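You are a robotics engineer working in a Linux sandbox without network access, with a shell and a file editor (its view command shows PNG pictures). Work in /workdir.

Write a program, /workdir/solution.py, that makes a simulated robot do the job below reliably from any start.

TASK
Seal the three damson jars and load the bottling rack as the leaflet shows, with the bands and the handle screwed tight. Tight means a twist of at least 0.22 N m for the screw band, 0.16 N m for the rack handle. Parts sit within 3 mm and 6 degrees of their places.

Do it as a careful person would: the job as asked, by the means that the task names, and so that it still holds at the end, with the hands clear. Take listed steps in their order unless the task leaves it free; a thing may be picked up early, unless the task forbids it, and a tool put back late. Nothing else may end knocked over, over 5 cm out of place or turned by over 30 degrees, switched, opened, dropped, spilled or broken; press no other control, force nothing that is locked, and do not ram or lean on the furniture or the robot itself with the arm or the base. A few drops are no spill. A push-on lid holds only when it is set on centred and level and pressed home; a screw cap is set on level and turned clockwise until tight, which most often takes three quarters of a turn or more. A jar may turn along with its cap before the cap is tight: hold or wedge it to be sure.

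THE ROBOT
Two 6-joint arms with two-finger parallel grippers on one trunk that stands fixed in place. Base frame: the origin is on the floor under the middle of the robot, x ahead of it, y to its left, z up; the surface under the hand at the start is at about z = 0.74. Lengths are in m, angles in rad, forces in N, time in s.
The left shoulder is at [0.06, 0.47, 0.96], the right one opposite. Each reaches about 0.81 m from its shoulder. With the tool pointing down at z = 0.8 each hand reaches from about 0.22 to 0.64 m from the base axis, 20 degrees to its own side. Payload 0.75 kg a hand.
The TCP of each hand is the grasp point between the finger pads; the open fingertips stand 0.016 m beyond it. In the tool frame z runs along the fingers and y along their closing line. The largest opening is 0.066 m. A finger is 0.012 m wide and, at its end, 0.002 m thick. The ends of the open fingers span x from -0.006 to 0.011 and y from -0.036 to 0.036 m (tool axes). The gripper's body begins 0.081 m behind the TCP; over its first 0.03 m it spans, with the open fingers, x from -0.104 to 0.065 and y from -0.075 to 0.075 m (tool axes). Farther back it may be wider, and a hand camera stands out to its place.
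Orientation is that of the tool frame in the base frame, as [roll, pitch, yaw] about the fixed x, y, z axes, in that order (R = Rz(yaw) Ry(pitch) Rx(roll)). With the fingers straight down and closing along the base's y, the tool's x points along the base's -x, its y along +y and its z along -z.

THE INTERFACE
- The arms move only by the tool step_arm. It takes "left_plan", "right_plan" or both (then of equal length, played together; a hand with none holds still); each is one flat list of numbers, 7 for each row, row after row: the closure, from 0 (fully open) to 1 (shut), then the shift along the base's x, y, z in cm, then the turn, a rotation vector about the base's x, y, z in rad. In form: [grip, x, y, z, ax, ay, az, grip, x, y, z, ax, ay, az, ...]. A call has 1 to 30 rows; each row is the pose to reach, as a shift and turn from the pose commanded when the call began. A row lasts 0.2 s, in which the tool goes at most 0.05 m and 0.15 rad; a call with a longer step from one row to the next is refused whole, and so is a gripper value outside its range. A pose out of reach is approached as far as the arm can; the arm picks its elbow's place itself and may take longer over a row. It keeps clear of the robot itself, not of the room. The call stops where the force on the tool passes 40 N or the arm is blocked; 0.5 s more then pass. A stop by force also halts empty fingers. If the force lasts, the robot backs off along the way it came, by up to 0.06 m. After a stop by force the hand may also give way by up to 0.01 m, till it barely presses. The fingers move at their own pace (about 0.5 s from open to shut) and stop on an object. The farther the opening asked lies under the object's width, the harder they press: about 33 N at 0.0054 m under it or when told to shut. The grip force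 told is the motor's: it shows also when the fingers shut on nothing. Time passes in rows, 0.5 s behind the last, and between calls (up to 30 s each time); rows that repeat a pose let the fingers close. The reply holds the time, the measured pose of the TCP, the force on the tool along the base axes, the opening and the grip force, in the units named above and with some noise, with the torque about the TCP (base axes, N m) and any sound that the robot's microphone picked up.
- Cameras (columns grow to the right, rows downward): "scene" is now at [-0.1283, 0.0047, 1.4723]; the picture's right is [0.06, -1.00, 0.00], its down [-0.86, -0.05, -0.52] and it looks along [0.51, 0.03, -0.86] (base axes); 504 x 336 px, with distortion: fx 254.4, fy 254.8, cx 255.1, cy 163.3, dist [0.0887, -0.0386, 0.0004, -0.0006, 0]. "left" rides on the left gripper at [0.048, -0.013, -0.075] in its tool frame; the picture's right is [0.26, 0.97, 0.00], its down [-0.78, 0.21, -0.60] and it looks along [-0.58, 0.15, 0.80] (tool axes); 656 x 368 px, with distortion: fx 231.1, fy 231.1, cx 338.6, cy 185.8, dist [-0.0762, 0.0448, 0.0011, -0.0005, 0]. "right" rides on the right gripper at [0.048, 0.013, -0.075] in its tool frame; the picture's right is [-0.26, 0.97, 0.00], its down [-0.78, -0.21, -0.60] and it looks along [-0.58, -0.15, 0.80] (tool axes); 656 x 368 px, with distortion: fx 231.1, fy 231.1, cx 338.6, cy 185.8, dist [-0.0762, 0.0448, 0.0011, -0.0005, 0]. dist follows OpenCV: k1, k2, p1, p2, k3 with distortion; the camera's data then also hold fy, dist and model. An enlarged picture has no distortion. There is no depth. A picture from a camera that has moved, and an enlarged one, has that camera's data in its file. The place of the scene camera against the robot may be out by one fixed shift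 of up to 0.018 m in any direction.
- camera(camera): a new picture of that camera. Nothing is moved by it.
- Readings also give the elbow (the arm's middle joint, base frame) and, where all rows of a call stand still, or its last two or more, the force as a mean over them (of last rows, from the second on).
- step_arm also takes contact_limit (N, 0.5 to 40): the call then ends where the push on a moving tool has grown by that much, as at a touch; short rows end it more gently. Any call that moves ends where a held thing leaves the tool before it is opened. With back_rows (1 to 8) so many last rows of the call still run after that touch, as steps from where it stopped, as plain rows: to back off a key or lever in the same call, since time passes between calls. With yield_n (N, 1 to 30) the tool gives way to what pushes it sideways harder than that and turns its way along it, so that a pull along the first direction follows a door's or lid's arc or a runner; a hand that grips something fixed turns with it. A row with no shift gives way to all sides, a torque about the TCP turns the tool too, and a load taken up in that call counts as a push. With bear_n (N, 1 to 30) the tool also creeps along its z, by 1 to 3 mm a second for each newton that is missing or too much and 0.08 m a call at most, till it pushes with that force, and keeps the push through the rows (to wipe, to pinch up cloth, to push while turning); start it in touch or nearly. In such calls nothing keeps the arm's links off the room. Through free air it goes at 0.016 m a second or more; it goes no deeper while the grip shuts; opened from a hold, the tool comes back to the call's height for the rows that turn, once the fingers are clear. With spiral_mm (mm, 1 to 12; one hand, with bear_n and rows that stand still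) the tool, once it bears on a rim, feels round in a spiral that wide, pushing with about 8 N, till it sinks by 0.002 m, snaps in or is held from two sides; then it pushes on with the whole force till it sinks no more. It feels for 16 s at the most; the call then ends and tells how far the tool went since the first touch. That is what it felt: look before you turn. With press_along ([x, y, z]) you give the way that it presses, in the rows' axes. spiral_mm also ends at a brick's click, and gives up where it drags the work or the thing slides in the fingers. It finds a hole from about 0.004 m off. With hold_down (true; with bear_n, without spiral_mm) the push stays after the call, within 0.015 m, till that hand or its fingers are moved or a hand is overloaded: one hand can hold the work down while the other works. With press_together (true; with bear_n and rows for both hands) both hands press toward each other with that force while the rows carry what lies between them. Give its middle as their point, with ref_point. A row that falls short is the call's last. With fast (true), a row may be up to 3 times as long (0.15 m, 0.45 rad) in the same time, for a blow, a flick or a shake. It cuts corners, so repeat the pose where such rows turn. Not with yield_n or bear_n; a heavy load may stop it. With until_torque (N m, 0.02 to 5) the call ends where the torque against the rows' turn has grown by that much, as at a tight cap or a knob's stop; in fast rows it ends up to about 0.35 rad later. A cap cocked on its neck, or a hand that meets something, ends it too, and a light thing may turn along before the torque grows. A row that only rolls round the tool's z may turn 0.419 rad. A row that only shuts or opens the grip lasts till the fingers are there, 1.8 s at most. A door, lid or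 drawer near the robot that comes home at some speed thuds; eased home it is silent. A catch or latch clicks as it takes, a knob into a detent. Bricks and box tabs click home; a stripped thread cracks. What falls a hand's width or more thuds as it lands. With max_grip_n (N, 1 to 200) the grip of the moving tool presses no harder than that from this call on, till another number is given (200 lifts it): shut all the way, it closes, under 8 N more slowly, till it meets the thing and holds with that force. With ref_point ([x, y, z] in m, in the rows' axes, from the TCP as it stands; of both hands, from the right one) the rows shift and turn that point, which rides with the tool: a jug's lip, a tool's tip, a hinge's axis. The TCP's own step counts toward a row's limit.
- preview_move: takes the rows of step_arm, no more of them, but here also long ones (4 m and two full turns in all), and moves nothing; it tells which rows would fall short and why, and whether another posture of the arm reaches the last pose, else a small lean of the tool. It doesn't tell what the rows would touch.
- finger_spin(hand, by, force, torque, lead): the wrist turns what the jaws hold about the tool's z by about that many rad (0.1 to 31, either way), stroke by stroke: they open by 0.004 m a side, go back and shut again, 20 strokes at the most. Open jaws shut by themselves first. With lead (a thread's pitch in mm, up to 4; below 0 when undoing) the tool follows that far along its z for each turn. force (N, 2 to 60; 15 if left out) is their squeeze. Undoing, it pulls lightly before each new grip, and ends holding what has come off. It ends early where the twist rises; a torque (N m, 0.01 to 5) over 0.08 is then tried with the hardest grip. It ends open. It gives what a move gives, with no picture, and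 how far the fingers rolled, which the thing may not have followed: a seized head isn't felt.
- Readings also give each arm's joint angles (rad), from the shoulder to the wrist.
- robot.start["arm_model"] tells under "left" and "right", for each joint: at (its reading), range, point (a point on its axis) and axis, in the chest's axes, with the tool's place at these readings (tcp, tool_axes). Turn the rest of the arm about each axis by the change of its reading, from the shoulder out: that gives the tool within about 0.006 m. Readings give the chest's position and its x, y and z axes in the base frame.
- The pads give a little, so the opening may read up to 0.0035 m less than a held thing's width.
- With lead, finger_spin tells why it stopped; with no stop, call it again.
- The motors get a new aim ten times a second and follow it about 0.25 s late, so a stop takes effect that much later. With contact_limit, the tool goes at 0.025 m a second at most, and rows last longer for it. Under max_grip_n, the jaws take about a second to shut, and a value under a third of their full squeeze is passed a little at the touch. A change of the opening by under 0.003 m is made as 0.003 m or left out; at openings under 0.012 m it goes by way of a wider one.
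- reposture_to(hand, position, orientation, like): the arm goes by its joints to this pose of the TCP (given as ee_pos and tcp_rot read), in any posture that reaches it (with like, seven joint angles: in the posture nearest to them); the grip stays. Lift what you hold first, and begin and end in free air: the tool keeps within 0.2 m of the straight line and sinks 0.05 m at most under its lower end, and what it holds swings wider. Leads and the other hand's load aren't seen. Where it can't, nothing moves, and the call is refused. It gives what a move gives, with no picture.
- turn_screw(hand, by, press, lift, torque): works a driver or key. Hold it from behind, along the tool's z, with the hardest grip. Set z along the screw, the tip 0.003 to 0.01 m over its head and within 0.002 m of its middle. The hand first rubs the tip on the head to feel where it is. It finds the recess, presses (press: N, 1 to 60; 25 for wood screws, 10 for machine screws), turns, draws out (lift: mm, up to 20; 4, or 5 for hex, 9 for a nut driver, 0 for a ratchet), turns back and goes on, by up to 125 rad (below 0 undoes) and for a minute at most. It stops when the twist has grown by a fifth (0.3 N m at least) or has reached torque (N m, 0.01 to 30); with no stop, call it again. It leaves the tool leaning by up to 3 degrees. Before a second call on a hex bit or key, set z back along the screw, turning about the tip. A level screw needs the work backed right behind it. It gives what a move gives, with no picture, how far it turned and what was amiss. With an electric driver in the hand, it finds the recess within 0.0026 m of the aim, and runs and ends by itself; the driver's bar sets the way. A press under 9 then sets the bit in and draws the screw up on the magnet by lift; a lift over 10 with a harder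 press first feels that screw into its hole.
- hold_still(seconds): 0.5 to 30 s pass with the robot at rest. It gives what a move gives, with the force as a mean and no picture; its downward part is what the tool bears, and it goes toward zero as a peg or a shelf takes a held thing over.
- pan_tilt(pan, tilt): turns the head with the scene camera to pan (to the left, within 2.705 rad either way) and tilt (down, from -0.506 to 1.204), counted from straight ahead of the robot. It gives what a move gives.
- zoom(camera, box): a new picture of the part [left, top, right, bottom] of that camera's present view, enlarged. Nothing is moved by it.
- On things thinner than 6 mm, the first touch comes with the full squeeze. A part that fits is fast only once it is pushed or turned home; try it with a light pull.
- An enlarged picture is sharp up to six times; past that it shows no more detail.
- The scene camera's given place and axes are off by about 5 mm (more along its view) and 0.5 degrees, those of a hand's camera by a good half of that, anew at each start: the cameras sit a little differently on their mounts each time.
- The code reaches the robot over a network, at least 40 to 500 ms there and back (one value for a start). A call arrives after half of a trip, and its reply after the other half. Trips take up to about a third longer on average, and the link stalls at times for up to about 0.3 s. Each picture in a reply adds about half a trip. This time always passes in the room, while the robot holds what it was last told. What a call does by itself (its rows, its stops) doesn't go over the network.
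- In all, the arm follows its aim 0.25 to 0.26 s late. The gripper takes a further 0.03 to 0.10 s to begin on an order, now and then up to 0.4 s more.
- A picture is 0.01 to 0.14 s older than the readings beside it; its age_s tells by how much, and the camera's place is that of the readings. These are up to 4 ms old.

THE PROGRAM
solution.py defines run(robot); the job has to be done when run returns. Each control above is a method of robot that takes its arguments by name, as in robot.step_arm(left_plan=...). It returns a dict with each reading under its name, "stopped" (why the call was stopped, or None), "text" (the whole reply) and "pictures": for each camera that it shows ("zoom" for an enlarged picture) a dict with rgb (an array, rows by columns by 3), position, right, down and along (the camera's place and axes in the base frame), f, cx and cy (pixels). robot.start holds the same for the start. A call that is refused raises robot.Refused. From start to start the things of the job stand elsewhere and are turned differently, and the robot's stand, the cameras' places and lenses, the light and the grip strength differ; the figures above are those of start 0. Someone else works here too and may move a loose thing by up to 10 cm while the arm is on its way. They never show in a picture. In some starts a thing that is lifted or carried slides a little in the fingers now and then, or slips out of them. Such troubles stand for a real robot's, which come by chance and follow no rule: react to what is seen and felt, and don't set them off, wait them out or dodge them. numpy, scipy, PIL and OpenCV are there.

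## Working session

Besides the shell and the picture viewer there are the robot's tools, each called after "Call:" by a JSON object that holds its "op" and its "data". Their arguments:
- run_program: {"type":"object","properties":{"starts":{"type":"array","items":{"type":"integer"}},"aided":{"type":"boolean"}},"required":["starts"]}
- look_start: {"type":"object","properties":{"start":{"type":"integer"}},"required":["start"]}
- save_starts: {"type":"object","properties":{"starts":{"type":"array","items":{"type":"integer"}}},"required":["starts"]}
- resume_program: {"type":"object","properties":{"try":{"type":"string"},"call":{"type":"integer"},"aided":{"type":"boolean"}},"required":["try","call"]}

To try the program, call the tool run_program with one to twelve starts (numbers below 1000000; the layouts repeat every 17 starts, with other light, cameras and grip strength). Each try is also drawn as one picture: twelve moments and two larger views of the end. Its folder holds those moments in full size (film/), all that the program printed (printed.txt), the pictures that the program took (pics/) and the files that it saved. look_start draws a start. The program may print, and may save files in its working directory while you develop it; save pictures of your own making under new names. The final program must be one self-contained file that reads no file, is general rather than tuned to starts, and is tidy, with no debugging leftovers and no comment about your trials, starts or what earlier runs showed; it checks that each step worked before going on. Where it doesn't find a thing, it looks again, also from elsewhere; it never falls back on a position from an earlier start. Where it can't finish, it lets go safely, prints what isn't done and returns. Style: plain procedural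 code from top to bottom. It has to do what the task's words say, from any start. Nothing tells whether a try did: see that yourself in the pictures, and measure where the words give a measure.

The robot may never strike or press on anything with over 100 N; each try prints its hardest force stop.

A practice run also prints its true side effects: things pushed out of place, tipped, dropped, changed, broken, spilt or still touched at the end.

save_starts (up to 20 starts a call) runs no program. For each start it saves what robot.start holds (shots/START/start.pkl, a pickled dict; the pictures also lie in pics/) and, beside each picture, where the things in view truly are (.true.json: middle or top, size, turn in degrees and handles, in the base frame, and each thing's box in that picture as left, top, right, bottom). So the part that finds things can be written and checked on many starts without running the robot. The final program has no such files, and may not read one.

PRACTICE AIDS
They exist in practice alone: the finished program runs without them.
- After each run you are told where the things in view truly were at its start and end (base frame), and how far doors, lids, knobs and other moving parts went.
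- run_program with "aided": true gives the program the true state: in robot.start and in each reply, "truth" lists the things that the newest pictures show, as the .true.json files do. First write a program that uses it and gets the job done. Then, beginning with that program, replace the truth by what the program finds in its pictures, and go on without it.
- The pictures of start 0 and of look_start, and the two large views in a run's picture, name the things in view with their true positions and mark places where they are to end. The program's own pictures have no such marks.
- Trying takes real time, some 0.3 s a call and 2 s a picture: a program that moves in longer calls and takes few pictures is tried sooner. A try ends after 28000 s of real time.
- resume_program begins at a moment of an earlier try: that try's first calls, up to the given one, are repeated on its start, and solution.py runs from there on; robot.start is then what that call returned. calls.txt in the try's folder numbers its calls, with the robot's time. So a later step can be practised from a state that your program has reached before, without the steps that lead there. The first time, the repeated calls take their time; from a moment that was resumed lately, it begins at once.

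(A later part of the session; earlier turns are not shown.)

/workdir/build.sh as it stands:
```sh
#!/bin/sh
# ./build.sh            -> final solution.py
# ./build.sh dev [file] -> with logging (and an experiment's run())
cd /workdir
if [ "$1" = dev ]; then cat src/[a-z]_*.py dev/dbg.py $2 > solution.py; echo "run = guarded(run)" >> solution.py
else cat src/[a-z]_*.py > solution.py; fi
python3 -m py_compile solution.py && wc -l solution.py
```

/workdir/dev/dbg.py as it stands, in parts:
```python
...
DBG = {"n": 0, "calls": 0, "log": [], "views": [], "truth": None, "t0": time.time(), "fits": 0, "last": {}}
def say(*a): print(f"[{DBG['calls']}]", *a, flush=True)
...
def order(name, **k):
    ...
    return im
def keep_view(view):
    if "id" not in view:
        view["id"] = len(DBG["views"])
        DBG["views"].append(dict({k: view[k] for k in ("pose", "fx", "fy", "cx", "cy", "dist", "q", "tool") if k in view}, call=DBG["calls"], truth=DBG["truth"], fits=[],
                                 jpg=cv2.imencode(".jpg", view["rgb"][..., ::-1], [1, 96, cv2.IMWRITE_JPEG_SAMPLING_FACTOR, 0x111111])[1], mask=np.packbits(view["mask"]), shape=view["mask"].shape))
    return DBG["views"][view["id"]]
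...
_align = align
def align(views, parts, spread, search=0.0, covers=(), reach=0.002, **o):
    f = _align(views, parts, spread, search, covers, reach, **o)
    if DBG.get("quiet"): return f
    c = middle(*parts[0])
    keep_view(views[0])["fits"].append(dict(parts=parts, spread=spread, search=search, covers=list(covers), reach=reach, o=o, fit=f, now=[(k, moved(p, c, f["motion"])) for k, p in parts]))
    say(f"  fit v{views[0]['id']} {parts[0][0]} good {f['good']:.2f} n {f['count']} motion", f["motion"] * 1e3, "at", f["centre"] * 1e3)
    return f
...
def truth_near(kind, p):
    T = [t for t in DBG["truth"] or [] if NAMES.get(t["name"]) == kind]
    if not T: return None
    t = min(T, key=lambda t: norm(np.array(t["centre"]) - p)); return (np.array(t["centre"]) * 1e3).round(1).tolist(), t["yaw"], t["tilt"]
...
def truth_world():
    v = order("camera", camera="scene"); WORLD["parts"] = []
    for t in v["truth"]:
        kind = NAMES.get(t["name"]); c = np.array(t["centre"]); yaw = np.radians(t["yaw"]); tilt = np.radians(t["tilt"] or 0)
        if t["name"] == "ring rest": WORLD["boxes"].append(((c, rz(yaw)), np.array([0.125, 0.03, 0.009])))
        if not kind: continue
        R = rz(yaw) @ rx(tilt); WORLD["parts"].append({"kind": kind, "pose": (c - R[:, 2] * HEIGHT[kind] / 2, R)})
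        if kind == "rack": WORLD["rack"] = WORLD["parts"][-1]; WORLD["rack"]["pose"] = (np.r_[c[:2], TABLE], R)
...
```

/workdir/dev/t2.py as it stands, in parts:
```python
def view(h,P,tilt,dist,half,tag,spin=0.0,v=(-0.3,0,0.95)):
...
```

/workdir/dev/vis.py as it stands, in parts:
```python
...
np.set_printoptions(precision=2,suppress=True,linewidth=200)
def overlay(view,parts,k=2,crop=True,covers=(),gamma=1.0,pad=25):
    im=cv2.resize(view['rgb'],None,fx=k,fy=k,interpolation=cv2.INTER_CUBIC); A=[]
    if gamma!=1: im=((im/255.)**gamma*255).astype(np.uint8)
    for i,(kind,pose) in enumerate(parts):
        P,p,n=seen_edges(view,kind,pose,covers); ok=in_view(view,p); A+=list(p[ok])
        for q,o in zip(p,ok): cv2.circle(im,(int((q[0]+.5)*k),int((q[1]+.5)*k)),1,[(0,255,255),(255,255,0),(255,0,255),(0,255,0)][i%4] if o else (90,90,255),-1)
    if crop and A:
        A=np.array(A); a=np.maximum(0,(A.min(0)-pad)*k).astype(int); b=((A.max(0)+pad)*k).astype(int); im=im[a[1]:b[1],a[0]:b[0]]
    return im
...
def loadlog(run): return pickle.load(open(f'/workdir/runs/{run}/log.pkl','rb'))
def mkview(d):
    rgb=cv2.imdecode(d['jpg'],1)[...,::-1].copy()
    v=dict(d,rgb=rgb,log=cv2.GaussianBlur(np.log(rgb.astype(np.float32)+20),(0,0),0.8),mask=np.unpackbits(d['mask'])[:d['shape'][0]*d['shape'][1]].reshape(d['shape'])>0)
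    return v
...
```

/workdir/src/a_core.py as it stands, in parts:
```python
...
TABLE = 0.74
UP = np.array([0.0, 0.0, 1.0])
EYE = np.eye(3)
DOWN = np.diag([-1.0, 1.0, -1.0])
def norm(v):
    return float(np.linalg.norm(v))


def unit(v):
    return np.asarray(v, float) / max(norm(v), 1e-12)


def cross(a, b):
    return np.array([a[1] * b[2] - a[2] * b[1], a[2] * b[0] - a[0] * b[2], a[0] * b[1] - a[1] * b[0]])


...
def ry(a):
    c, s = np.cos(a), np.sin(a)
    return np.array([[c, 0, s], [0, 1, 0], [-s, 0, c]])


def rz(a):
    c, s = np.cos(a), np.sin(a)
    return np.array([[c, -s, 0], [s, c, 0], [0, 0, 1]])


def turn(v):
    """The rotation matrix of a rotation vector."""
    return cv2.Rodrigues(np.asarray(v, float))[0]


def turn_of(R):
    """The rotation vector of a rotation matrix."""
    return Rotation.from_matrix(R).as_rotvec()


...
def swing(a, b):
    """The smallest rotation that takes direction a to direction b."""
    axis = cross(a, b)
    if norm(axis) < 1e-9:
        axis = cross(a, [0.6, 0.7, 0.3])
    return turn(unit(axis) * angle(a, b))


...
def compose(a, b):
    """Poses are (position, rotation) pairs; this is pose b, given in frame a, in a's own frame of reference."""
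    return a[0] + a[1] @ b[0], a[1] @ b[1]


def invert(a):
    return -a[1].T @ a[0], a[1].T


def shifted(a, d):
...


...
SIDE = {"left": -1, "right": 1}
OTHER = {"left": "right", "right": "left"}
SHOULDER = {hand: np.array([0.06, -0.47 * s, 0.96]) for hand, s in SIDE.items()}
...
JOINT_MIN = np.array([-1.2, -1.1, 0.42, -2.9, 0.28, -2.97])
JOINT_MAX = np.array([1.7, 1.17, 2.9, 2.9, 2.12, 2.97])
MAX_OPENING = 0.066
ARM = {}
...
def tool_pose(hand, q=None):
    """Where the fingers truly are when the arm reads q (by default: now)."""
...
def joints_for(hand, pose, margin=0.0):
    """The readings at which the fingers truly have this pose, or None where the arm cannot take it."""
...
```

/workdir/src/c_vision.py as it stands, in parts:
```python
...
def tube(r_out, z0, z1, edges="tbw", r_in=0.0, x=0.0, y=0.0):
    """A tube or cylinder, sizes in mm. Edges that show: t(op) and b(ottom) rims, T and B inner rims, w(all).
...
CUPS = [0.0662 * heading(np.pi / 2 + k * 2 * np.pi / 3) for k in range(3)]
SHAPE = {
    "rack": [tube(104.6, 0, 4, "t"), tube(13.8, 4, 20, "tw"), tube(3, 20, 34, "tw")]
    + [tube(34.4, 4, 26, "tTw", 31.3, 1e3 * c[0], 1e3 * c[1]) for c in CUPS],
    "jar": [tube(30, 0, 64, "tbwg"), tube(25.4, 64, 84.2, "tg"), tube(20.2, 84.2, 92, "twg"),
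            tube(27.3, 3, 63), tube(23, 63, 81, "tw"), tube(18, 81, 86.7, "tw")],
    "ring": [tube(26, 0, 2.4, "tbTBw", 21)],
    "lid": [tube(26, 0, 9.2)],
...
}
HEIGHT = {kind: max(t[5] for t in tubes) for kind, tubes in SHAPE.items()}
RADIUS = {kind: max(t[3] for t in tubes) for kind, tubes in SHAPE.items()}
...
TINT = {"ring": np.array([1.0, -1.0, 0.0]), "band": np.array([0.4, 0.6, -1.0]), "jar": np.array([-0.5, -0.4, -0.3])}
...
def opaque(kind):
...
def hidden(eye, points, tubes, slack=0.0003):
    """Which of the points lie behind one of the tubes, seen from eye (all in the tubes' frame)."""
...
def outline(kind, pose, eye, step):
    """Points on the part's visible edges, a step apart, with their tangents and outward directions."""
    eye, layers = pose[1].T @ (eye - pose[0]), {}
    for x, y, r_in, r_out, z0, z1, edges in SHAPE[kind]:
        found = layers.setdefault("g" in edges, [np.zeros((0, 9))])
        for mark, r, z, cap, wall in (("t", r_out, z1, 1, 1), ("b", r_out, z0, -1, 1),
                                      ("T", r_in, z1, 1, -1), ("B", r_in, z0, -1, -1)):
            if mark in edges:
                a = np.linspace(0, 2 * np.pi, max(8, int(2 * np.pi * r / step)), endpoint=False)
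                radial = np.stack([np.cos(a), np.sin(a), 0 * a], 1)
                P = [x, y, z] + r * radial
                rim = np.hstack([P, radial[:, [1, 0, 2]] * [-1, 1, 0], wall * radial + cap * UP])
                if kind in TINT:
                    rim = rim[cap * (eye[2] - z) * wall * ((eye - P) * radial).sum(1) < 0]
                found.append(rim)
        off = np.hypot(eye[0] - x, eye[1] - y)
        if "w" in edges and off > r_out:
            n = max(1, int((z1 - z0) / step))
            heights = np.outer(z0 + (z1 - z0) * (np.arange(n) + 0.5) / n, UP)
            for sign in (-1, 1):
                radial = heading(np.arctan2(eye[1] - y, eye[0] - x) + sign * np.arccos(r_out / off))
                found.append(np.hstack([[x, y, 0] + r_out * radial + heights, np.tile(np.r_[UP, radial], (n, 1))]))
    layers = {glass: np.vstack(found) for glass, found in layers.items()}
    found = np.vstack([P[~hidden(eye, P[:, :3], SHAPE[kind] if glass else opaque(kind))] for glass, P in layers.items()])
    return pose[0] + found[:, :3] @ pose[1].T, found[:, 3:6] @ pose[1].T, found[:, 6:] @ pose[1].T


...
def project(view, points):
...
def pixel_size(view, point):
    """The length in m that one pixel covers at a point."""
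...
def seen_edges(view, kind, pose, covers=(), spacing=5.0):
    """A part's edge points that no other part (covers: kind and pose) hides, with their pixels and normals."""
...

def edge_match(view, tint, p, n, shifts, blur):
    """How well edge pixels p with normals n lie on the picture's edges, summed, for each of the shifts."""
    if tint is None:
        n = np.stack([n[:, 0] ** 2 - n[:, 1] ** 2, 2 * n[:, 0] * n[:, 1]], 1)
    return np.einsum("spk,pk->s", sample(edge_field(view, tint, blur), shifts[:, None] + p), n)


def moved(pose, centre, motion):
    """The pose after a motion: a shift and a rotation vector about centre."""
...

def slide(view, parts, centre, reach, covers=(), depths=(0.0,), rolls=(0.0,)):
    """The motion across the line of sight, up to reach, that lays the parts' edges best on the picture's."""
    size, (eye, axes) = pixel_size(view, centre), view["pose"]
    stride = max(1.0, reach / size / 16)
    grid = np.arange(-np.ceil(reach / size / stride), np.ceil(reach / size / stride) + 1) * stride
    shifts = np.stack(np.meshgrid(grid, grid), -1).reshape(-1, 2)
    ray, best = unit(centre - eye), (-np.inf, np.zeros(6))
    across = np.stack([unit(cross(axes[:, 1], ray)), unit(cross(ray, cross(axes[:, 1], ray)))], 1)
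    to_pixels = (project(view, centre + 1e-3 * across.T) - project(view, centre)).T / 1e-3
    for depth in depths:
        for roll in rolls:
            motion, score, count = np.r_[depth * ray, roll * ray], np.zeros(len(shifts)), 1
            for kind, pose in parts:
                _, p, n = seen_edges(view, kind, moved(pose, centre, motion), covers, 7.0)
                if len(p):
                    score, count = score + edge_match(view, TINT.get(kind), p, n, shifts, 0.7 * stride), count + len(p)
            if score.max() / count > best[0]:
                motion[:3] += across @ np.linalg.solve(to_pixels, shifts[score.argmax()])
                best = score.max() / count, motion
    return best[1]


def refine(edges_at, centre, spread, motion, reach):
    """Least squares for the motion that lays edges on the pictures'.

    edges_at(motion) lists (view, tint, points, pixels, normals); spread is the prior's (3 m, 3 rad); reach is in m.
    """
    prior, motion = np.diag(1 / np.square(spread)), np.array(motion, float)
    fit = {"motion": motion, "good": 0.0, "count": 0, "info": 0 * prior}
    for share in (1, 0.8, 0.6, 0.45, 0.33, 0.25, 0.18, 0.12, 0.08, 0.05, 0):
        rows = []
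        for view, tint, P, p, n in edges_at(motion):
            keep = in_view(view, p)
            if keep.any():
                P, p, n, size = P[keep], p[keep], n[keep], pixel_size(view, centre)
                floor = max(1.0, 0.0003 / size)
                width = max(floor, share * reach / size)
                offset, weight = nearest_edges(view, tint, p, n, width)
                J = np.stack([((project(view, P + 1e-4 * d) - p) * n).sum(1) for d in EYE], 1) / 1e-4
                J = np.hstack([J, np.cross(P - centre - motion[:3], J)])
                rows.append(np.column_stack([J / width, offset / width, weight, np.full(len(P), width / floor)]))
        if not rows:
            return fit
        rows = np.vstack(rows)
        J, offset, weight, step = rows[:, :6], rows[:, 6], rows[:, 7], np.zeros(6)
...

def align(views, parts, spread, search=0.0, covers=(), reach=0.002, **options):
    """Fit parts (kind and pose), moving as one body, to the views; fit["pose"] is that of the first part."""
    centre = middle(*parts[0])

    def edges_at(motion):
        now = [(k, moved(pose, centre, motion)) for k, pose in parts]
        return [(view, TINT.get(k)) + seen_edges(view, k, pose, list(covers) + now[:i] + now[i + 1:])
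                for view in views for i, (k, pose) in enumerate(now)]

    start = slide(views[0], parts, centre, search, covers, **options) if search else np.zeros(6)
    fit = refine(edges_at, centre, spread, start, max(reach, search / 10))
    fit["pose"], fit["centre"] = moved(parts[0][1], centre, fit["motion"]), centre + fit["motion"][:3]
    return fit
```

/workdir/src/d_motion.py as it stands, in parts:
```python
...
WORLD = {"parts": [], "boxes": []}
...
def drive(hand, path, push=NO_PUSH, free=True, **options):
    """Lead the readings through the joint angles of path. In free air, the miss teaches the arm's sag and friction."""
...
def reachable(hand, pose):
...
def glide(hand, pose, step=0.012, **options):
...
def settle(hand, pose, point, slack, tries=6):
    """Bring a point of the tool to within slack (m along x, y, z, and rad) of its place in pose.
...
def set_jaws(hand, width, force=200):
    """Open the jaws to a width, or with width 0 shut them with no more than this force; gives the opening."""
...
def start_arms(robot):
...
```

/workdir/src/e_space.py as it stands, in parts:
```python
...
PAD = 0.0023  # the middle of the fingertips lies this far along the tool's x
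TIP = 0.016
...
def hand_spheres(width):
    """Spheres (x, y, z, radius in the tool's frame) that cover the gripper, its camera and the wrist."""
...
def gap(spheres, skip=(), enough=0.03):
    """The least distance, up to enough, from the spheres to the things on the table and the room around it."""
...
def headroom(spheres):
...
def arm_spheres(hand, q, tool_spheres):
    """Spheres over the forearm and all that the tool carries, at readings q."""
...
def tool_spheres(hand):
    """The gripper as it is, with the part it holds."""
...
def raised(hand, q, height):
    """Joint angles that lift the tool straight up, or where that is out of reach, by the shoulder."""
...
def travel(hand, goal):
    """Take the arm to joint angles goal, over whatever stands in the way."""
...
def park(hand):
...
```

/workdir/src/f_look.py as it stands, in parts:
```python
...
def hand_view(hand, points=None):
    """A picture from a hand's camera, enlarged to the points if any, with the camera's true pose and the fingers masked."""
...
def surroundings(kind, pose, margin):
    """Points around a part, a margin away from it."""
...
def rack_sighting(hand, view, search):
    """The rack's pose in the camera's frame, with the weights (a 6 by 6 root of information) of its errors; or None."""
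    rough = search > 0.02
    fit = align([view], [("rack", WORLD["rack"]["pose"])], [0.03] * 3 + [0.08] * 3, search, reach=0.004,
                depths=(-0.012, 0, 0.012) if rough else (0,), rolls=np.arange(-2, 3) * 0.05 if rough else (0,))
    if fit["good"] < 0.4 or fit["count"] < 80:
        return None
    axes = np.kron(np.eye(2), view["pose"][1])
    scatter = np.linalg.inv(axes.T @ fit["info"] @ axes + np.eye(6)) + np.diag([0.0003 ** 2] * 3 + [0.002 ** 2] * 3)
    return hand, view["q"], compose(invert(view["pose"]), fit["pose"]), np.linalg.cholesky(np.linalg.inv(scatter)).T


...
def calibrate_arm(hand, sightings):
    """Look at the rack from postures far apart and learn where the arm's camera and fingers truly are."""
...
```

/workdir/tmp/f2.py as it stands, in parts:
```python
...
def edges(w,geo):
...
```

```bash
cd /workdir; python3 - <<'E'
s=open('/workdir/src/c_vision.py').read()
a=s.index('    "jar": [tube'); b=s.index('    "ring": [tube')
s=s[:a]+'''    "jar": [tube(30, 0, 64, "bwg"), tube(26, 64, 84, "g"), tube(20.2, 84, 92, "g"), tube(27.3, 3, 63, "w"),
            tube(23, 63, 81, "")],
'''+s[b:]
s=s.replace('''HEIGHT = {''','''# Arcs that show on a jar's glass top: radius, height, from and to which angle off the viewer, darker inside (1) or out.
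JAR_ARCS = [(20.0, 84.3, 0, 50, -1), (23.2, 80.7, 0, 150, 1), (26.7, 78.0, 0, 90, 1), (26.4, 80.4, 0, 30, -1),
            (25.9, 83.9, 30, 180, 1), (20.0, 91.9, 70, 180, 1), (20.6, 84.0, 135, 180, 1), (29.3, 65.3, 60, 115, 1)]
HEIGHT = {''')
s=s.replace('''    found = np.vstack([P[~hidden(eye, P[:, :3], SHAPE[kind] if glass else opaque(kind))] for glass, P in layers.items()])
''','''    found = [P[~hidden(eye, P[:, :3], SHAPE[kind] if glass else opaque(kind))] for glass, P in layers.items()]
    for r, z, start, end, sign in JAR_ARCS if kind == "jar" else ():
        a = np.arange(np.radians(start), np.radians(end), 700 * step / r) + 350 * step / r
        a = np.arctan2(eye[1], eye[0]) + np.r_[a, -a]
        radial = np.stack([np.cos(a), np.sin(a), 0 * a], 1)
        found.append(np.hstack([(r * radial + z * UP) / 1e3, radial[:, [1, 0, 2]] * [-1, 1, 0], sign * radial]))
    found = np.vstack(found)
''')
s=s.replace('''def edge_match(view, tint, p, n, shifts, blur):
    """How well edge pixels p with normals n lie on the picture's edges, summed, for each of the shifts."""''','''def edge_match(view, tint, pixels, n, blur):
    """How well edges with normals n lie on the picture's edges, summed, for each row of their pixels."""''')
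s=s.replace("blur), shifts[:, None] + p), n)","blur), pixels), n)")
a=s.index('def slide('); b=s.index('def refine(')
s=s[:a]+'''def slide(view, parts, centre, spread, motion, reach, depth, covers, rolls):
    """Search a grid around motion, reach across the line of sight and depth along it, for the best match of edges."""
    size, (eye, axes), now = pixel_size(view, centre), view["pose"], centre + motion[:3]
    stride = max(0.7, reach / size / 11)
    steps = np.arange(-np.ceil(reach / size / stride), np.ceil(reach / size / stride) + 1) * stride
    ray, freedom = unit(now - eye), np.diag(np.square(spread[:3]))
    to_pixels = (project(view, now + 1e-3 * EYE) - project(view, now)).T / 1e-3
    across = freedom @ to_pixels.T @ np.linalg.inv(to_pixels @ freedom @ to_pixels.T)
    depths = np.linspace(-depth, depth, 5) if depth > 2 * stride * size else [0.0]
    grid = np.stack(np.meshgrid(steps, steps, depths), -1).reshape(-1, 3) @ np.vstack([across.T, ray])
    best = (-np.inf, motion)
    for roll in rolls:
        trial = np.r_[motion[:3], turn_of(turn(roll * (UP if spread[3] < spread[5] else ray)) @ turn(motion[3:]))]
        placed = [(kind, moved(pose, centre, trial)) for kind, pose in parts]
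        score, count = np.zeros(len(grid)), 1
        for i, (kind, pose) in enumerate(placed):
            P, p, n = seen_edges(view, kind, pose, list(covers) + placed[:i] + placed[i + 1:], 8.0)
            if len(p):
                flow = np.stack([project(view, P + 1e-3 * d) - p for d in EYE]).reshape(3, -1) / 1e-3
                score += edge_match(view, TINT.get(kind), p + (grid @ flow).reshape(len(grid), -1, 2), n, 0.6 * stride)
                count += len(p)
        score *= np.exp(-0.01 * np.square((motion[:3] + grid) / spread[:3]).sum(1)) / count
        if score.max() > best[0]:
            best = score.max(), trial + np.r_[grid[score.argmax()], 0, 0, 0]
    return best[1]


'''+s[b:]
s=s.replace("def align(views, parts, spread, search=0.0, covers=(), reach=0.002, **options):","def align(views, parts, spread, search=0.0, covers=(), reach=0.001, roll=0.0):")
a=s.index('    start = slide(views[0]'); b=s.index('    fit["pose"], fit["centre"]')
s=s[:a]+'''    motion, spread = np.zeros(6), np.array(spread)
    depth = min(0.016, 2 / norm(unit(centre - views[0]["pose"][0]) / spread[:3]))
    for level in (1, 0.3) if search else ():
        rolls = np.linspace(-roll, roll, 5) * level if roll else (0.0,)
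        motion = slide(views[0], parts, centre, spread, motion, search * level, depth * level ** 0.6, covers, rolls)
    fit = refine(edges_at, centre, spread, motion, max(reach, search / 25))
'''+s[b:]
s=s.replace('''"""Fit parts (kind and pose), moving as one body, to the views; fit["pose"] is that of the first part."""''','''"""Fit parts (kind and pose), moving as one body, to the views; fit["pose"] is that of the first part.

    They may be off by search (m) and roll (rad) as a whole, and after that their edges by reach (m).
    """''')
s=s.replace('''    for share in (1, 0.8, 0.6, 0.45, 0.33, 0.25, 0.18, 0.12, 0.08, 0.05, 0):
''','''    for wide in list(reach * 0.75 ** np.arange(max(2, int(np.log(reach / 0.0002) / 0.29)))) + [0]:
''').replace("width = max(floor, share * reach / size)","width = max(floor, wide / size)")
open('/workdir/src/c_vision.py','w').write(s)
s=open('/workdir/src/f_look.py').read()
s=s.replace('''    rough = search > 0.02
''','').replace('''search, reach=0.004,
                depths=(-0.012, 0, 0.012) if rough else (0,), rolls=np.arange(-2, 3) * 0.05 if rough else (0,))''','''search, reach=0.003,
                roll=0.1 if search > 0.02 else 0.0)''')
open('/workdir/src/f_look.py','w').write(s)
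s=open('/workdir/dev/dbg.py').read().replace("reach=0.002, **o","reach=0.001, **o")
a=s.index('def overlay'); b=s.index('def keep_view'); s=s[:a]+s[b:]
open('/workdir/dev/dbg.py','w').write(s)
E
cat > tmp/j5.py <<'E'
exec(open('/workdir/dev/vis.py').read())
import time
for run in('009_start35','009_start37'):
    L=loadlog(run)
    for i,d in enumerate(L['views']):
        for f in d['fits']:
            t=time.time()
            if f['parts'][0][0]=='jar': g=align([mkview(d)],f['parts'],[.01,.01,.003,.003,.003,.003],0.015,reach=0.0006)
            elif i%7<2: g=align([mkview(d)],f['parts'],f['spread'],f['search'],reach=0.003,roll=.1)
            else: continue
            print(i,f['parts'][0][0],'%.2f->%.2f'%(f['fit']['good'],g['good']),g['centre']*1e3,(g['centre']-f['fit']['centre'])*1e3,'%.2fs'%(time.time()-t))
E
python3 tmp/j5.py
```

```text
0 rack 0.75->0.74 [436.27 -26.22 759.19] [-0.04 -0.    0.03] 0.16s
1 rack 0.75->0.75 [450.02 -14.77 756.29] [ 0.02 -0.01 -0.01] 0.14s
7 rack 0.69->0.67 [458.93 -24.98 750.51] [ 0.02  0.01 -0.03] 0.12s
8 rack 0.73->0.73 [441.63 -14.68 757.3 ] [-0.01 -0.02  0.04] 0.12s
14 jar 0.32->0.53 [400.89 180.67 788.07] [ 2.72 -1.86  1.12] 0.07s
15 jar 0.55->0.65 [401.15 181.42 788.2 ] [ 0.59 -0.21 -0.49] 0.07s
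16 jar 0.48->0.58 [401.42 180.74 787.84] [ 0.33 -0.1  -0.47] 0.06s
17 jar 0.53->0.38 [398.99 184.49 783.33] [-1.93  2.98 -5.08] 0.06s
18 jar 0.62->0.62 [614.82 -44.13 786.44] [ 0.22 -0.23 -0.04] 0.08s
19 jar 0.66->0.38 [622.65 -46.66 783.01] [ 7.7  -3.36 -3.42] 0.08s
20 jar 0.41->0.51 [498.92 232.13 788.68] [ 0.8  -0.4   5.75] 0.06s
21 jar 0.42->0.63 [499.25 232.69 788.55] [-2.97  2.12  4.04] 0.06s
22 jar 0.38->0.56 [499.33 232.21 788.27] [-2.74  2.13  3.93] 0.06s
23 jar 0.48->0.66 [498.82 232.32 789.15] [-3.95  3.11  3.92] 0.07s
0 rack 0.70->0.69 [496.93  99.01 753.6 ] [-0.01  0.01  0.03] 0.13s
1 rack 0.64->0.56 [493.86  85.24 750.09] [ 1.4  -2.78 -2.6 ] 0.13s
7 rack 0.74->0.67 [507.12  94.35 754.12] [ 1.01 -0.55  0.25] 0.13s
8 rack 0.81->0.81 [491.01  94.35 759.19] [ 0.   -0.   -0.01] 0.12s
14 jar 0.40->0.55 [424.77 260.38 787.27] [ 0.53 -0.12  0.41] 0.06s
15 jar 0.52->0.61 [425.24 260.42 787.21] [ 0.11 -0.02  0.07] 0.06s
16 jar 0.42->0.57 [425.12 260.31 786.48] [-0.16 -0.01  0.19] 0.05s
17 jar 0.45->0.52 [424.89 260.99 787.5 ] [-0.02 -0.03  0.29] 0.05s
18 jar 0.47->0.60 [614.78 267.79 786.16] [ 0.28 -0.05 -0.17] 0.06s
19 jar 0.32->0.54 [614.85 267.47 785.79] [-0.33 -0.04 -6.75] 0.05s
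20 jar 0.63->0.62 [614.86 267.5  786.6 ] [-0.1   0.14  0.29] 0.09s
21 jar 0.46->0.59 [614.96 267.4  785.75] [ 0.12 -0.06  0.  ] 0.05s
22 jar 0.37->0.53 [540.88 557.99 786.78] [-0.95  2.61  1.43] 0.05s
23 jar 0.47->0.55 [540.88 558.54 786.8 ] [0.09 0.04 0.15] 0.05s
24 jar 0.43->0.56 [541.1  558.19 786.24] [ 0.37  0.08 -0.13] 0.05s
25 jar 0.34->0.52 [540.6  558.89 786.85] [1.92 1.75 1.14] 0.05s
```

```bash
cd /workdir; python3 - <<'E'
s=open('/workdir/src/c_vision.py').read()
s=s.replace('''    best = (-np.inf, motion)
    for roll in rolls:''','''    peaks = []
    for roll in rolls:''')
a=s.index('        if score.max() > best[0]:'); b=s.index('def refine(')
s=s[:a]+'''        for _ in range(3):
            i = score.argmax()
            peaks.append((score[i], trial + np.r_[grid[i], 0, 0, 0]))
            apart = grid - grid[i]
            score[np.linalg.norm(apart - 0.8 * np.outer(apart @ ray, ray), axis=1) < 2.2 * stride * size] = -1
    peaks.sort(key=lambda peak: -peak[0])
    return [motion for score, motion in peaks[:4] if score >= min(0.7 * peaks[0][0], peaks[0][0])]


'''+s[b:]
s=s.replace('''for the best match of edges."""''','''for the best matches of edges."""''')
a=s.index('    motion, spread = np.zeros(6), np.array(spread)'); b=s.index('    fit["pose"], fit["centre"]')
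s=s[:a]+'''    starts, spread, rolls = [np.zeros(6)], np.array(spread), np.linspace(-roll, roll, 5 if roll else 1)
    if search:
        depth = min(0.016, 2 / norm(unit(centre - views[0]["pose"][0]) / spread[:3]))
        starts = [slide(views[0], parts, centre, spread, rough, 0.3 * search, 0.6 * depth, covers, 0.3 * rolls)[0]
                  for rough in slide(views[0], parts, centre, spread, starts[0], search, depth, covers, rolls)]
    fit = max((refine(edges_at, centre, spread, start, max(reach, search / 25)) for start in starts),
              key=lambda fit: fit["good"] * fit["count"] ** 0.3 - 0.02 * norm(fit["motion"] / spread) ** 2)
'''+s[b:]
open('/workdir/src/c_vision.py','w').write(s)
E
python3 tmp/j5.py | cut -c1-75
```

```text
0 rack 0.75->0.75 [436.29 -26.22 759.2 ] [-0.02 -0.    0.05] 0.37s
1 rack 0.75->0.75 [450.02 -14.77 756.29] [ 0.02 -0.01 -0.01] 0.31s
7 rack 0.69->0.68 [458.93 -25.   750.5 ] [ 0.02 -0.01 -0.04] 0.27s
8 rack 0.73->0.74 [441.56 -14.67 757.23] [-0.09 -0.01 -0.03] 0.28s
14 jar 0.32->0.53 [400.87 180.67 788.06] [ 2.71 -1.86  1.1 ] 0.11s
15 jar 0.55->0.65 [401.15 181.42 788.2 ] [ 0.59 -0.21 -0.49] 0.09s
16 jar 0.48->0.59 [401.4  180.74 787.86] [ 0.31 -0.09 -0.45] 0.08s
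17 jar 0.53->0.54 [400.67 181.63 788.22] [-0.25  0.12 -0.19] 0.10s
18 jar 0.62->0.62 [614.57 -43.85 786.66] [-0.03  0.05  0.18] 0.14s
19 jar 0.66->0.61 [614.73 -43.19 786.62] [-0.21  0.11  0.19] 0.13s
20 jar 0.41->0.51 [498.92 232.13 788.68] [ 0.8  -0.4   5.75] 0.09s
21 jar 0.42->0.63 [499.38 232.6  788.42] [-2.84  2.03  3.91] 0.08s
22 jar 0.38->0.56 [499.33 232.21 788.27] [-2.74  2.13  3.93] 0.10s
23 jar 0.48->0.66 [498.82 232.32 789.15] [-3.95  3.11  3.92] 0.12s
0 rack 0.70->0.69 [496.92  99.01 753.64] [-0.02  0.01  0.07] 0.27s
1 rack 0.64->0.64 [492.43  88.06 752.74] [-0.02  0.04  0.05] 0.31s
7 rack 0.74->0.72 [506.1   94.87 753.9 ] [-0.   -0.03  0.03] 0.22s
8 rack 0.81->0.81 [491.01  94.35 759.19] [ 0.01 -0.   -0.01] 0.22s
14 jar 0.40->0.55 [424.77 260.38 787.28] [ 0.53 -0.12  0.42] 0.09s
15 jar 0.52->0.62 [425.24 260.42 787.21] [ 0.11 -0.03  0.07] 0.11s
16 jar 0.42->0.58 [425.13 260.28 786.43] [-0.15 -0.04  0.14] 0.08s
17 jar 0.45->0.53 [424.9 261.  787.5] [-0.01 -0.02  0.29] 0.10s
18 jar 0.47->0.60 [614.78 267.79 786.16] [ 0.28 -0.05 -0.17] 0.06s
19 jar 0.32->0.54 [614.85 267.47 785.79] [-0.33 -0.04 -6.75] 0.06s
20 jar 0.63->0.63 [614.87 267.49 786.59] [-0.09  0.14  0.28] 0.11s
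21 jar 0.46->0.59 [614.96 267.4  785.75] [ 0.12 -0.06  0.  ] 0.05s
22 jar 0.37->0.53 [540.88 557.99 786.77] [-0.95  2.61  1.43] 0.10s
23 jar 0.47->0.56 [541.01 558.55 786.68] [0.22 0.05 0.03] 0.09s
24 jar 0.43->0.57 [541.18 558.16 786.12] [ 0.45  0.04 -0.25] 0.10s
25 jar 0.34->0.53 [540.59 558.9  786.85] [1.91 1.76 1.13] 0.08s
```

```bash
cd /workdir; cat > src/g_plan.py <<'E'


# ---------------------------------------------------------------- choosing grips

UPRIGHT_LEANS = (0, 12, -12, 24, -24, 35, -35, 45, -45, 55)
LYING_LEANS = (0, 15, 30, 45, 55, 65, 78, 90, 105, 120)
# Where a part is held across its axis: height on it (mm), diameter there (mm), how far behind the fingertips (mm),
# squeeze (N), and the angles (degrees) between the tool and the part's axis.
HOLDS = {
    "jar": [(79, 53, 7, 200, UPRIGHT_LEANS)],
    "ring": [(1.2, 52, 3.5, 3, UPRIGHT_LEANS)],
    "lid": [(5.5, 52, 4, 15, UPRIGHT_LEANS)],
    "band": [(15, 60, 8, 200, UPRIGHT_LEANS)],
    "handle": [(117, 34, 7, 200, LYING_LEANS + tuple(-a for a in LYING_LEANS[1:]))],
    "thermometer": [(91.5, 42, 7, 20, LYING_LEANS + tuple(-a for a in LYING_LEANS[1:])),
                    (66, 5, 5, 200, (110, 120, 130, 140, -110, -120, -130, -140))],
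}


def grips(kind):
    """The ways to hold a part; "pose" is the part's pose in the tool's frame."""
    found = []
    for height, diameter, back, squeeze, leans in HOLDS[kind]:
        for lean in np.radians(leans):
            R, rise = (ry(-lean) @ DOWN).T, 4.9 * abs(np.sin(lean)) - back * (1 - np.cos(lean))
            level = (height + (rise if kind == "lid" else 0)) / 1e3
            pad = np.array([PAD - 0.07e-3 * back, 0, TIP - back / 1e3])
            found.append({"pose": (pad - level * R[:, 2], R), "pad": pad, "lean": lean, "diameter": diameter / 1e3,
                          "opening": min(MAX_OPENING, diameter / 1e3 + 0.016), "squeeze": squeeze})
    return found


def way_out(tool):
    """The direction in which open fingers come and go."""
    return unit(UP - tool[1][:, 2])


def posture_cost(q):
    """Stretched, twisted and nearly singular postures are less exact."""
    return float(np.exp(-(np.minimum(q - JOINT_MIN, JOINT_MAX - q)) / 0.12).sum() + 0.25 * q[3] ** 2 + 0.02 * q[5] ** 2)


def tool_at(pose, grip, spin):
    return compose((pose[0], pose[1] @ rz(spin)), invert(grip["pose"]))


def stance_cost(hand, tool, spheres, skip, bound=np.inf):
    """How awkward it is to have the tool there and to come and go; infinite where it cannot be done."""
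    q = joints_for(hand, tool, 0.02)
    if q is None or tool[1][2, 2] > -0.4 or posture_cost(q) > bound:
        return np.inf
    around = arm_spheres(hand, q, spheres)
    solid = around[around[:, 3] > 0]
    room = min(gap(around, skip, 0.015), gap(solid, skip, 0.02) - 0.004, headroom(solid) - 0.004)
    out = joints_for(hand, shifted(tool, 0.035 * way_out(tool)), 0.02)
    if room < 0.001 or headroom(around) < -0.004 or out is None or joints_for(hand, shifted(tool, 0.02 * UP)) is None:
        return np.inf
    for share in (0.5, 1):
        room = min(room, gap(around + np.r_[0.035 * share * way_out(tool), 0], skip, 0.015))
    return posture_cost(q) + 2.5 * np.exp(-room / 0.004) + 6 * tool[1][2, 1] ** 2 if room > 0.001 else np.inf


def spins(pose):
    """Turns about a part's axis that are worth trying; the first has the jaws level."""
    axis = pose[1][:, 2]
    if abs(axis[2]) > 0.985:
        return np.arange(24) * np.pi / 12
    level = pose[1].T @ cross(UP, axis)
    first = np.arctan2(level[1], level[0]) - np.pi / 2
    return [first + half + off for off in (0, 0.25, -0.25, 0.5, -0.5) for half in (0, np.pi)]


def best_stance(hand, pose, grip, skip):
    """The cost and tool pose of the best way to have the jaws round a part that has this pose."""
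    spheres, best = hand_spheres(grip["opening"]), (np.inf, None)
    for spin in spins(pose):
        tool = tool_at(pose, grip, spin)
        cost = stance_cost(hand, tool, spheres, skip, best[0])
        if cost < best[0]:
            best = cost, tool
    return best


def stances(kind, pose, skip):
    """For each hand and grip (by its number) that can be had at this pose, the cost."""
    found = {}
    for hand in SIDE:
        if norm((pose[0] - SHOULDER[hand])[:2]) < 0.8 + HEIGHT[kind]:
            for number, grip in enumerate(grips(kind)):
                cost, tool = best_stance(hand, pose, grip, skip)
                if tool is not None:
                    found[hand, number] = cost + 1.5 * (1 + tool[1][2, 2]) + 0.15 * (grip["lean"] < 0)
    return found
E
cat > src/h_hands.py <<'E'


# ---------------------------------------------------------------- taking and setting down

WEIGHT = {"jar": 2.0, "handle": 0.8}
# How deep a part goes over or into its seat.
DEPTH = {"jar": 0.022, "ring": 0.008, "lid": 0.006, "band": 0.018, "handle": 0.013, "thermometer": 0.085}
LEAST_FIT = {"jar": 0.42, "ring": 0.55, "lid": 0.5, "band": 0.55, "handle": 0.45, "thermometer": 0.42, "rack": 0.4}


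def covers(view, skip):
    """The parts that may hide others in this view."""
    return [(part["kind"], compose(view["tool"], part["grip"]) if part.get("hand") else part["pose"])
            for part in WORLD["parts"] if not any(part is other for other in skip)]


def refit(view, part, search, spread, roll=0.0, reach=0.001):
    """Find a part again near where it is thought to be; tells whether it is there."""
    fit = align([view], [(part["kind"], part["pose"])], spread, search, covers(view, [part]), reach, roll)
    if fit["good"] < LEAST_FIT[part["kind"]] or fit["count"] < 40:
        return False
    part["pose"] = fit["pose"]
    return True


def facing(pose, grip, tool):
    """The tool pose for this grip on a part that is turned most nearly like tool."""
    R = pose[1].T @ tool[1] @ grip["pose"][1]
    return tool_at(pose, grip, np.arctan2(R[1, 0] - R[0, 1], R[0, 0] + R[1, 1]))


def take(hand, part, grip):
    """Look at a part from close by, grip it and lift it."""
    arm, kind = ARM[hand], part["kind"]
    tool = best_stance(hand, part["pose"], grip, [part])[1]
    park(OTHER[hand])
    set_jaws(hand, grip["opening"])
    for distance, search in ((0.06, 0.015), (0.022, 0.004)):
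        q = joints_for(hand, shifted(tool, distance * way_out(tool)))
        travel(hand, reachable(hand, shifted(tool, 0.035 * way_out(tool))) if q is None else q)
        view = hand_view(hand, surroundings(kind, part["pose"], search + 0.003))
        flat = kind in ("jar", "band", "lid")
        if not refit(view, part, search, [0.01, 0.01, 0.004] + [0.01 if flat else 0.06] * 3):
            raise RuntimeError(f"the {kind} is not where it was")
        tool = facing(part["pose"], grip, tool)
    settle(hand, shifted(tool, 0.02 * way_out(tool)), grip["pad"], [0.0015, 0.0015, 0.003, 0.03], 3)
    glide(hand, shifted(tool, 0.002 * UP), 0.005)
    settle(hand, tool, grip["pad"], [0.0015, 0.0015, 0.001, 0.03], 3)
    before = tool_pose(hand)
    width = set_jaws(hand, 0, grip["squeeze"])
    say("gripped", kind, "width", width, "force", DBG["last"][hand + "_grasp_force"], "off", (before[0] - tool[0]) * 1e3, "moved", (tool_pose(hand)[0] - before[0]) * 1e3)
    p, R = compose(invert(before), part["pose"])
    centre = p + R[:, 2] * ((grip["pad"] - p) @ R[:, 2])
    square = swing(R[:, 2], R[:, 2] * [1, 0, 1])
    part["grip"], part["hold"] = (centre * [1, 0, 1] + square @ (p - centre), square @ R), grip
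    part["hand"], arm["held"], arm["weight"] = hand, part, WEIGHT.get(kind, 0.2)
    drive(hand, [raised(hand, arm["q"], height) for height in (0.003, 0.008, 0.015, 0.025, 0.04)])


def check_grip(hand, view):
    """See how the part lies in the fingers."""
    part = ARM[hand]["held"]
    part["pose"] = compose(view["tool"], part["grip"])
    if not refit(view, part, 0.004, [0.003] * 3 + [0.02 if part["kind"] == "jar" else 0.08] * 3, reach=0.002):
        raise RuntimeError(f"the {part['kind']} is not in the fingers as it was")
    part["grip"] = compose(invert(view["tool"]), part["pose"])


def let_go(hand):
    """Open the jaws and draw them away."""
    arm = ARM[hand]
    part, tool = arm["held"], tool_pose(hand)
    part["pose"] = compose(tool, part["grip"])
    part["hand"], arm["held"], arm["weight"] = None, None, 0.0
    drive(hand, [arm["q"]], free=False)
    set_jaws(hand, part["hold"]["opening"])
    glide(hand, shifted(tool, 0.035 * way_out(tool)), 0.007)


def height_over(hand, seat):
    return compose(tool_pose(hand), ARM[hand]["held"]["grip"])[0][2] - seat[0][2]


def look_over(hand, tool, base, kind):
    """Hold the part beside and above its seat, and see both it and the base, the part that it is to sit on."""
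    part = ARM[hand]["held"]
    aside = -unit(cross(tool[1][:, 1], UP)) * np.sign(cross(tool[1][:, 1], UP) @ tool[1][:, 0])
    for out, up in ((0.035, 0.03), (0.02, 0.03), (0.0, 0.03), (-0.02, 0.03), (0.0, 0.012)):
        q = joints_for(hand, shifted(tool, out * aside + (DEPTH[kind] + up) * UP))
        if q is not None and gap(arm_spheres(hand, q, tool_spheres(hand))) > 0.008:
            break
    travel(hand, q)
    held = surroundings(kind, compose(tool_pose(hand), part["grip"]), 0.006)
    view = hand_view(hand, np.vstack([held, surroundings(base["kind"], base["pose"], 0.004)]))
    check_grip(hand, view)
    if not refit(view, base, 0.004, [0.003, 0.003, 0.001, 0.004, 0.004, 0.02], reach=0.0007):
        say("base not seen")
E
cat > dev/t5.py <<'E'
def near(kind):
    return min((p for p in WORLD["parts"] if p["kind"] == kind and not p.get("done")), key=lambda p: norm(p["pose"][0] - WORLD["rack"]["pose"][0]))
def peek(hand, tag, pts):
    v = hand_view(hand, pts); DBG["views"][-1]["tag"] = tag; return v
def do(kind, base, seat_of, stack):
    part = near(kind); seat = seat_of()
    A, B = stances(kind, part["pose"], [part]), stances(kind, seat, [part] + stack)
    C = sorted((A[k] + B[k], k) for k in A if k in B); hand, n = C[0][1]; grip = grips(kind)[n]
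    say("PLAN", kind, hand, np.degrees(grip["lean"]).round(), round(C[0][0], 2))
    take(hand, part, grip)
    hold = dict(grip, pose=part["grip"]); tool = best_stance(hand, seat, hold, [part] + stack)[1]
    look_over(hand, tool, base, kind); say("width", ARM[hand]["width"], "grip", part["grip"][0] * 1e3, part["grip"][1][:, 2])
    seat = seat_of(); hold = dict(grip, pose=part["grip"]); tool = facing(seat, hold, tool); point = part["grip"][0]
    rim = DEPTH[kind]
    glide(hand, shifted(tool, (rim + 0.008) * UP))
    for off in [(0, 0), (0, 0), (1.5, 0), (-1.5, 0), (0, 1.5), (0, -1.5)]:
        t = shifted(tool, np.r_[off, 0] / 1e3)
        settle(hand, shifted(t, (rim + 0.003) * UP), point, [.0004, .0004, .0015, .02])
        e = lambda: (compose(tool_pose(hand), part["grip"])[0] - seat[0]) * 1e3
        e0 = e(); glide(hand, shifted(t, (rim - 0.004) * UP), 0.002, free=False); e1 = e()
        glide(hand, shifted(t, -0.002 * UP), 0.003, free=False); e2 = e()
        drive(hand, [ARM[hand]["q"]], push=np.r_[0, 0, -6., 0, 0, 0], free=False)
        say("insert", off, e0, e1, e2, "pushed", e(), DBG["last"][hand + "_mean force"] if hand + "_mean force" in DBG["last"] else DBG["last"][hand + "_wrist_force"])
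        peek(hand, "ins", surroundings("jar", base["pose"] if kind != "jar" else seat, 0.015)); say("truth", truth_near(kind, seat[0]), truth_near("jar", seat[0]))
        if e()[2] < (2 if kind != "band" else 8): break
        glide(hand, shifted(t, (rim + 0.003) * UP), 0.004)
    if kind == "band":
        for i in range(16):
            now = tool_pose(hand); c = seat[0]; R = rz(-0.35)
            tool = (c + R @ (tool[0] - c), R @ tool[1]); tool = (np.r_[tool[0][:2], now[0][2]], tool[1])
            if joints_for(hand, tool) is None: say("end of stroke"); break
            r = glide(hand, tool, push=np.r_[0, 0, -8., 0, 0, 0], free=False)
            lagz = turn_of(tool_pose(hand)[1] @ tool[1].T)
            peek(hand, "turn", surroundings("jar", base["pose"], 0.015))
            say("turn", i, e(), "lag", lagz * 1e3, r[hand + "_wrist_torque"], r[hand + "_wrist_force"], truth_near(kind, seat[0]), truth_near("jar", seat[0]), truth_near("rack", seat[0]))
            if r[hand + "_wrist_torque"][2] > 0.45: break
    let_go(hand); part["done"] = True
    v = peek(hand, "after", surroundings(kind, seat, 0.02)); refit(v, part, 0.005, [.003] * 3 + [.05] * 3); say("after", (part["pose"][0] - seat[0]) * 1e3, part["pose"][1][:, 2], truth_near(kind, seat[0]), truth_near("jar", seat[0]))
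    return part
def run(robot):
    start_arms(robot)
    for h in SIDE: park(h)
    order("pan_tilt", pan=0.08, tilt=0.9); truth_world()
    S = []; p0 = WORLD["rack"]["pose"][0].copy()
    for h in SIDE: calibrate_arm(h, S)
    rack = WORLD["rack"]; d = rack["pose"][0] - p0
    for p in WORLD["parts"]:
        if p is not rack: p["pose"] = shifted(p["pose"], d)
    (c, R), half = WORLD["boxes"][0]; WORLD["boxes"] = [((c + d, R), np.array([.125, .012, .009])), ((c + d - .004 * UP, R), np.array([.125, .03, .005]))]
    cup = min(range(3), key=lambda k: (rack["pose"][1] @ CUPS[k])[0])
    jar = do("jar", rack, lambda: (rack["pose"][0] + rack["pose"][1] @ CUPS[cup] + 0.004 * UP, EYE), [rack])
    jar["pose"] = (np.r_[jar["pose"][0][:2], TABLE + 0.004], EYE)
    on = lambda z: lambda: (jar["pose"][0] + z * UP, EYE)
    ring = do("ring", jar, on(0.084), [jar])
    lid = do("lid", jar, on(0.0864), [jar, ring])
    do("band", jar, on(0.074), [jar, ring, lid])
E
./build.sh dev dev/t5.py
```

```text
1228 solution.py
```

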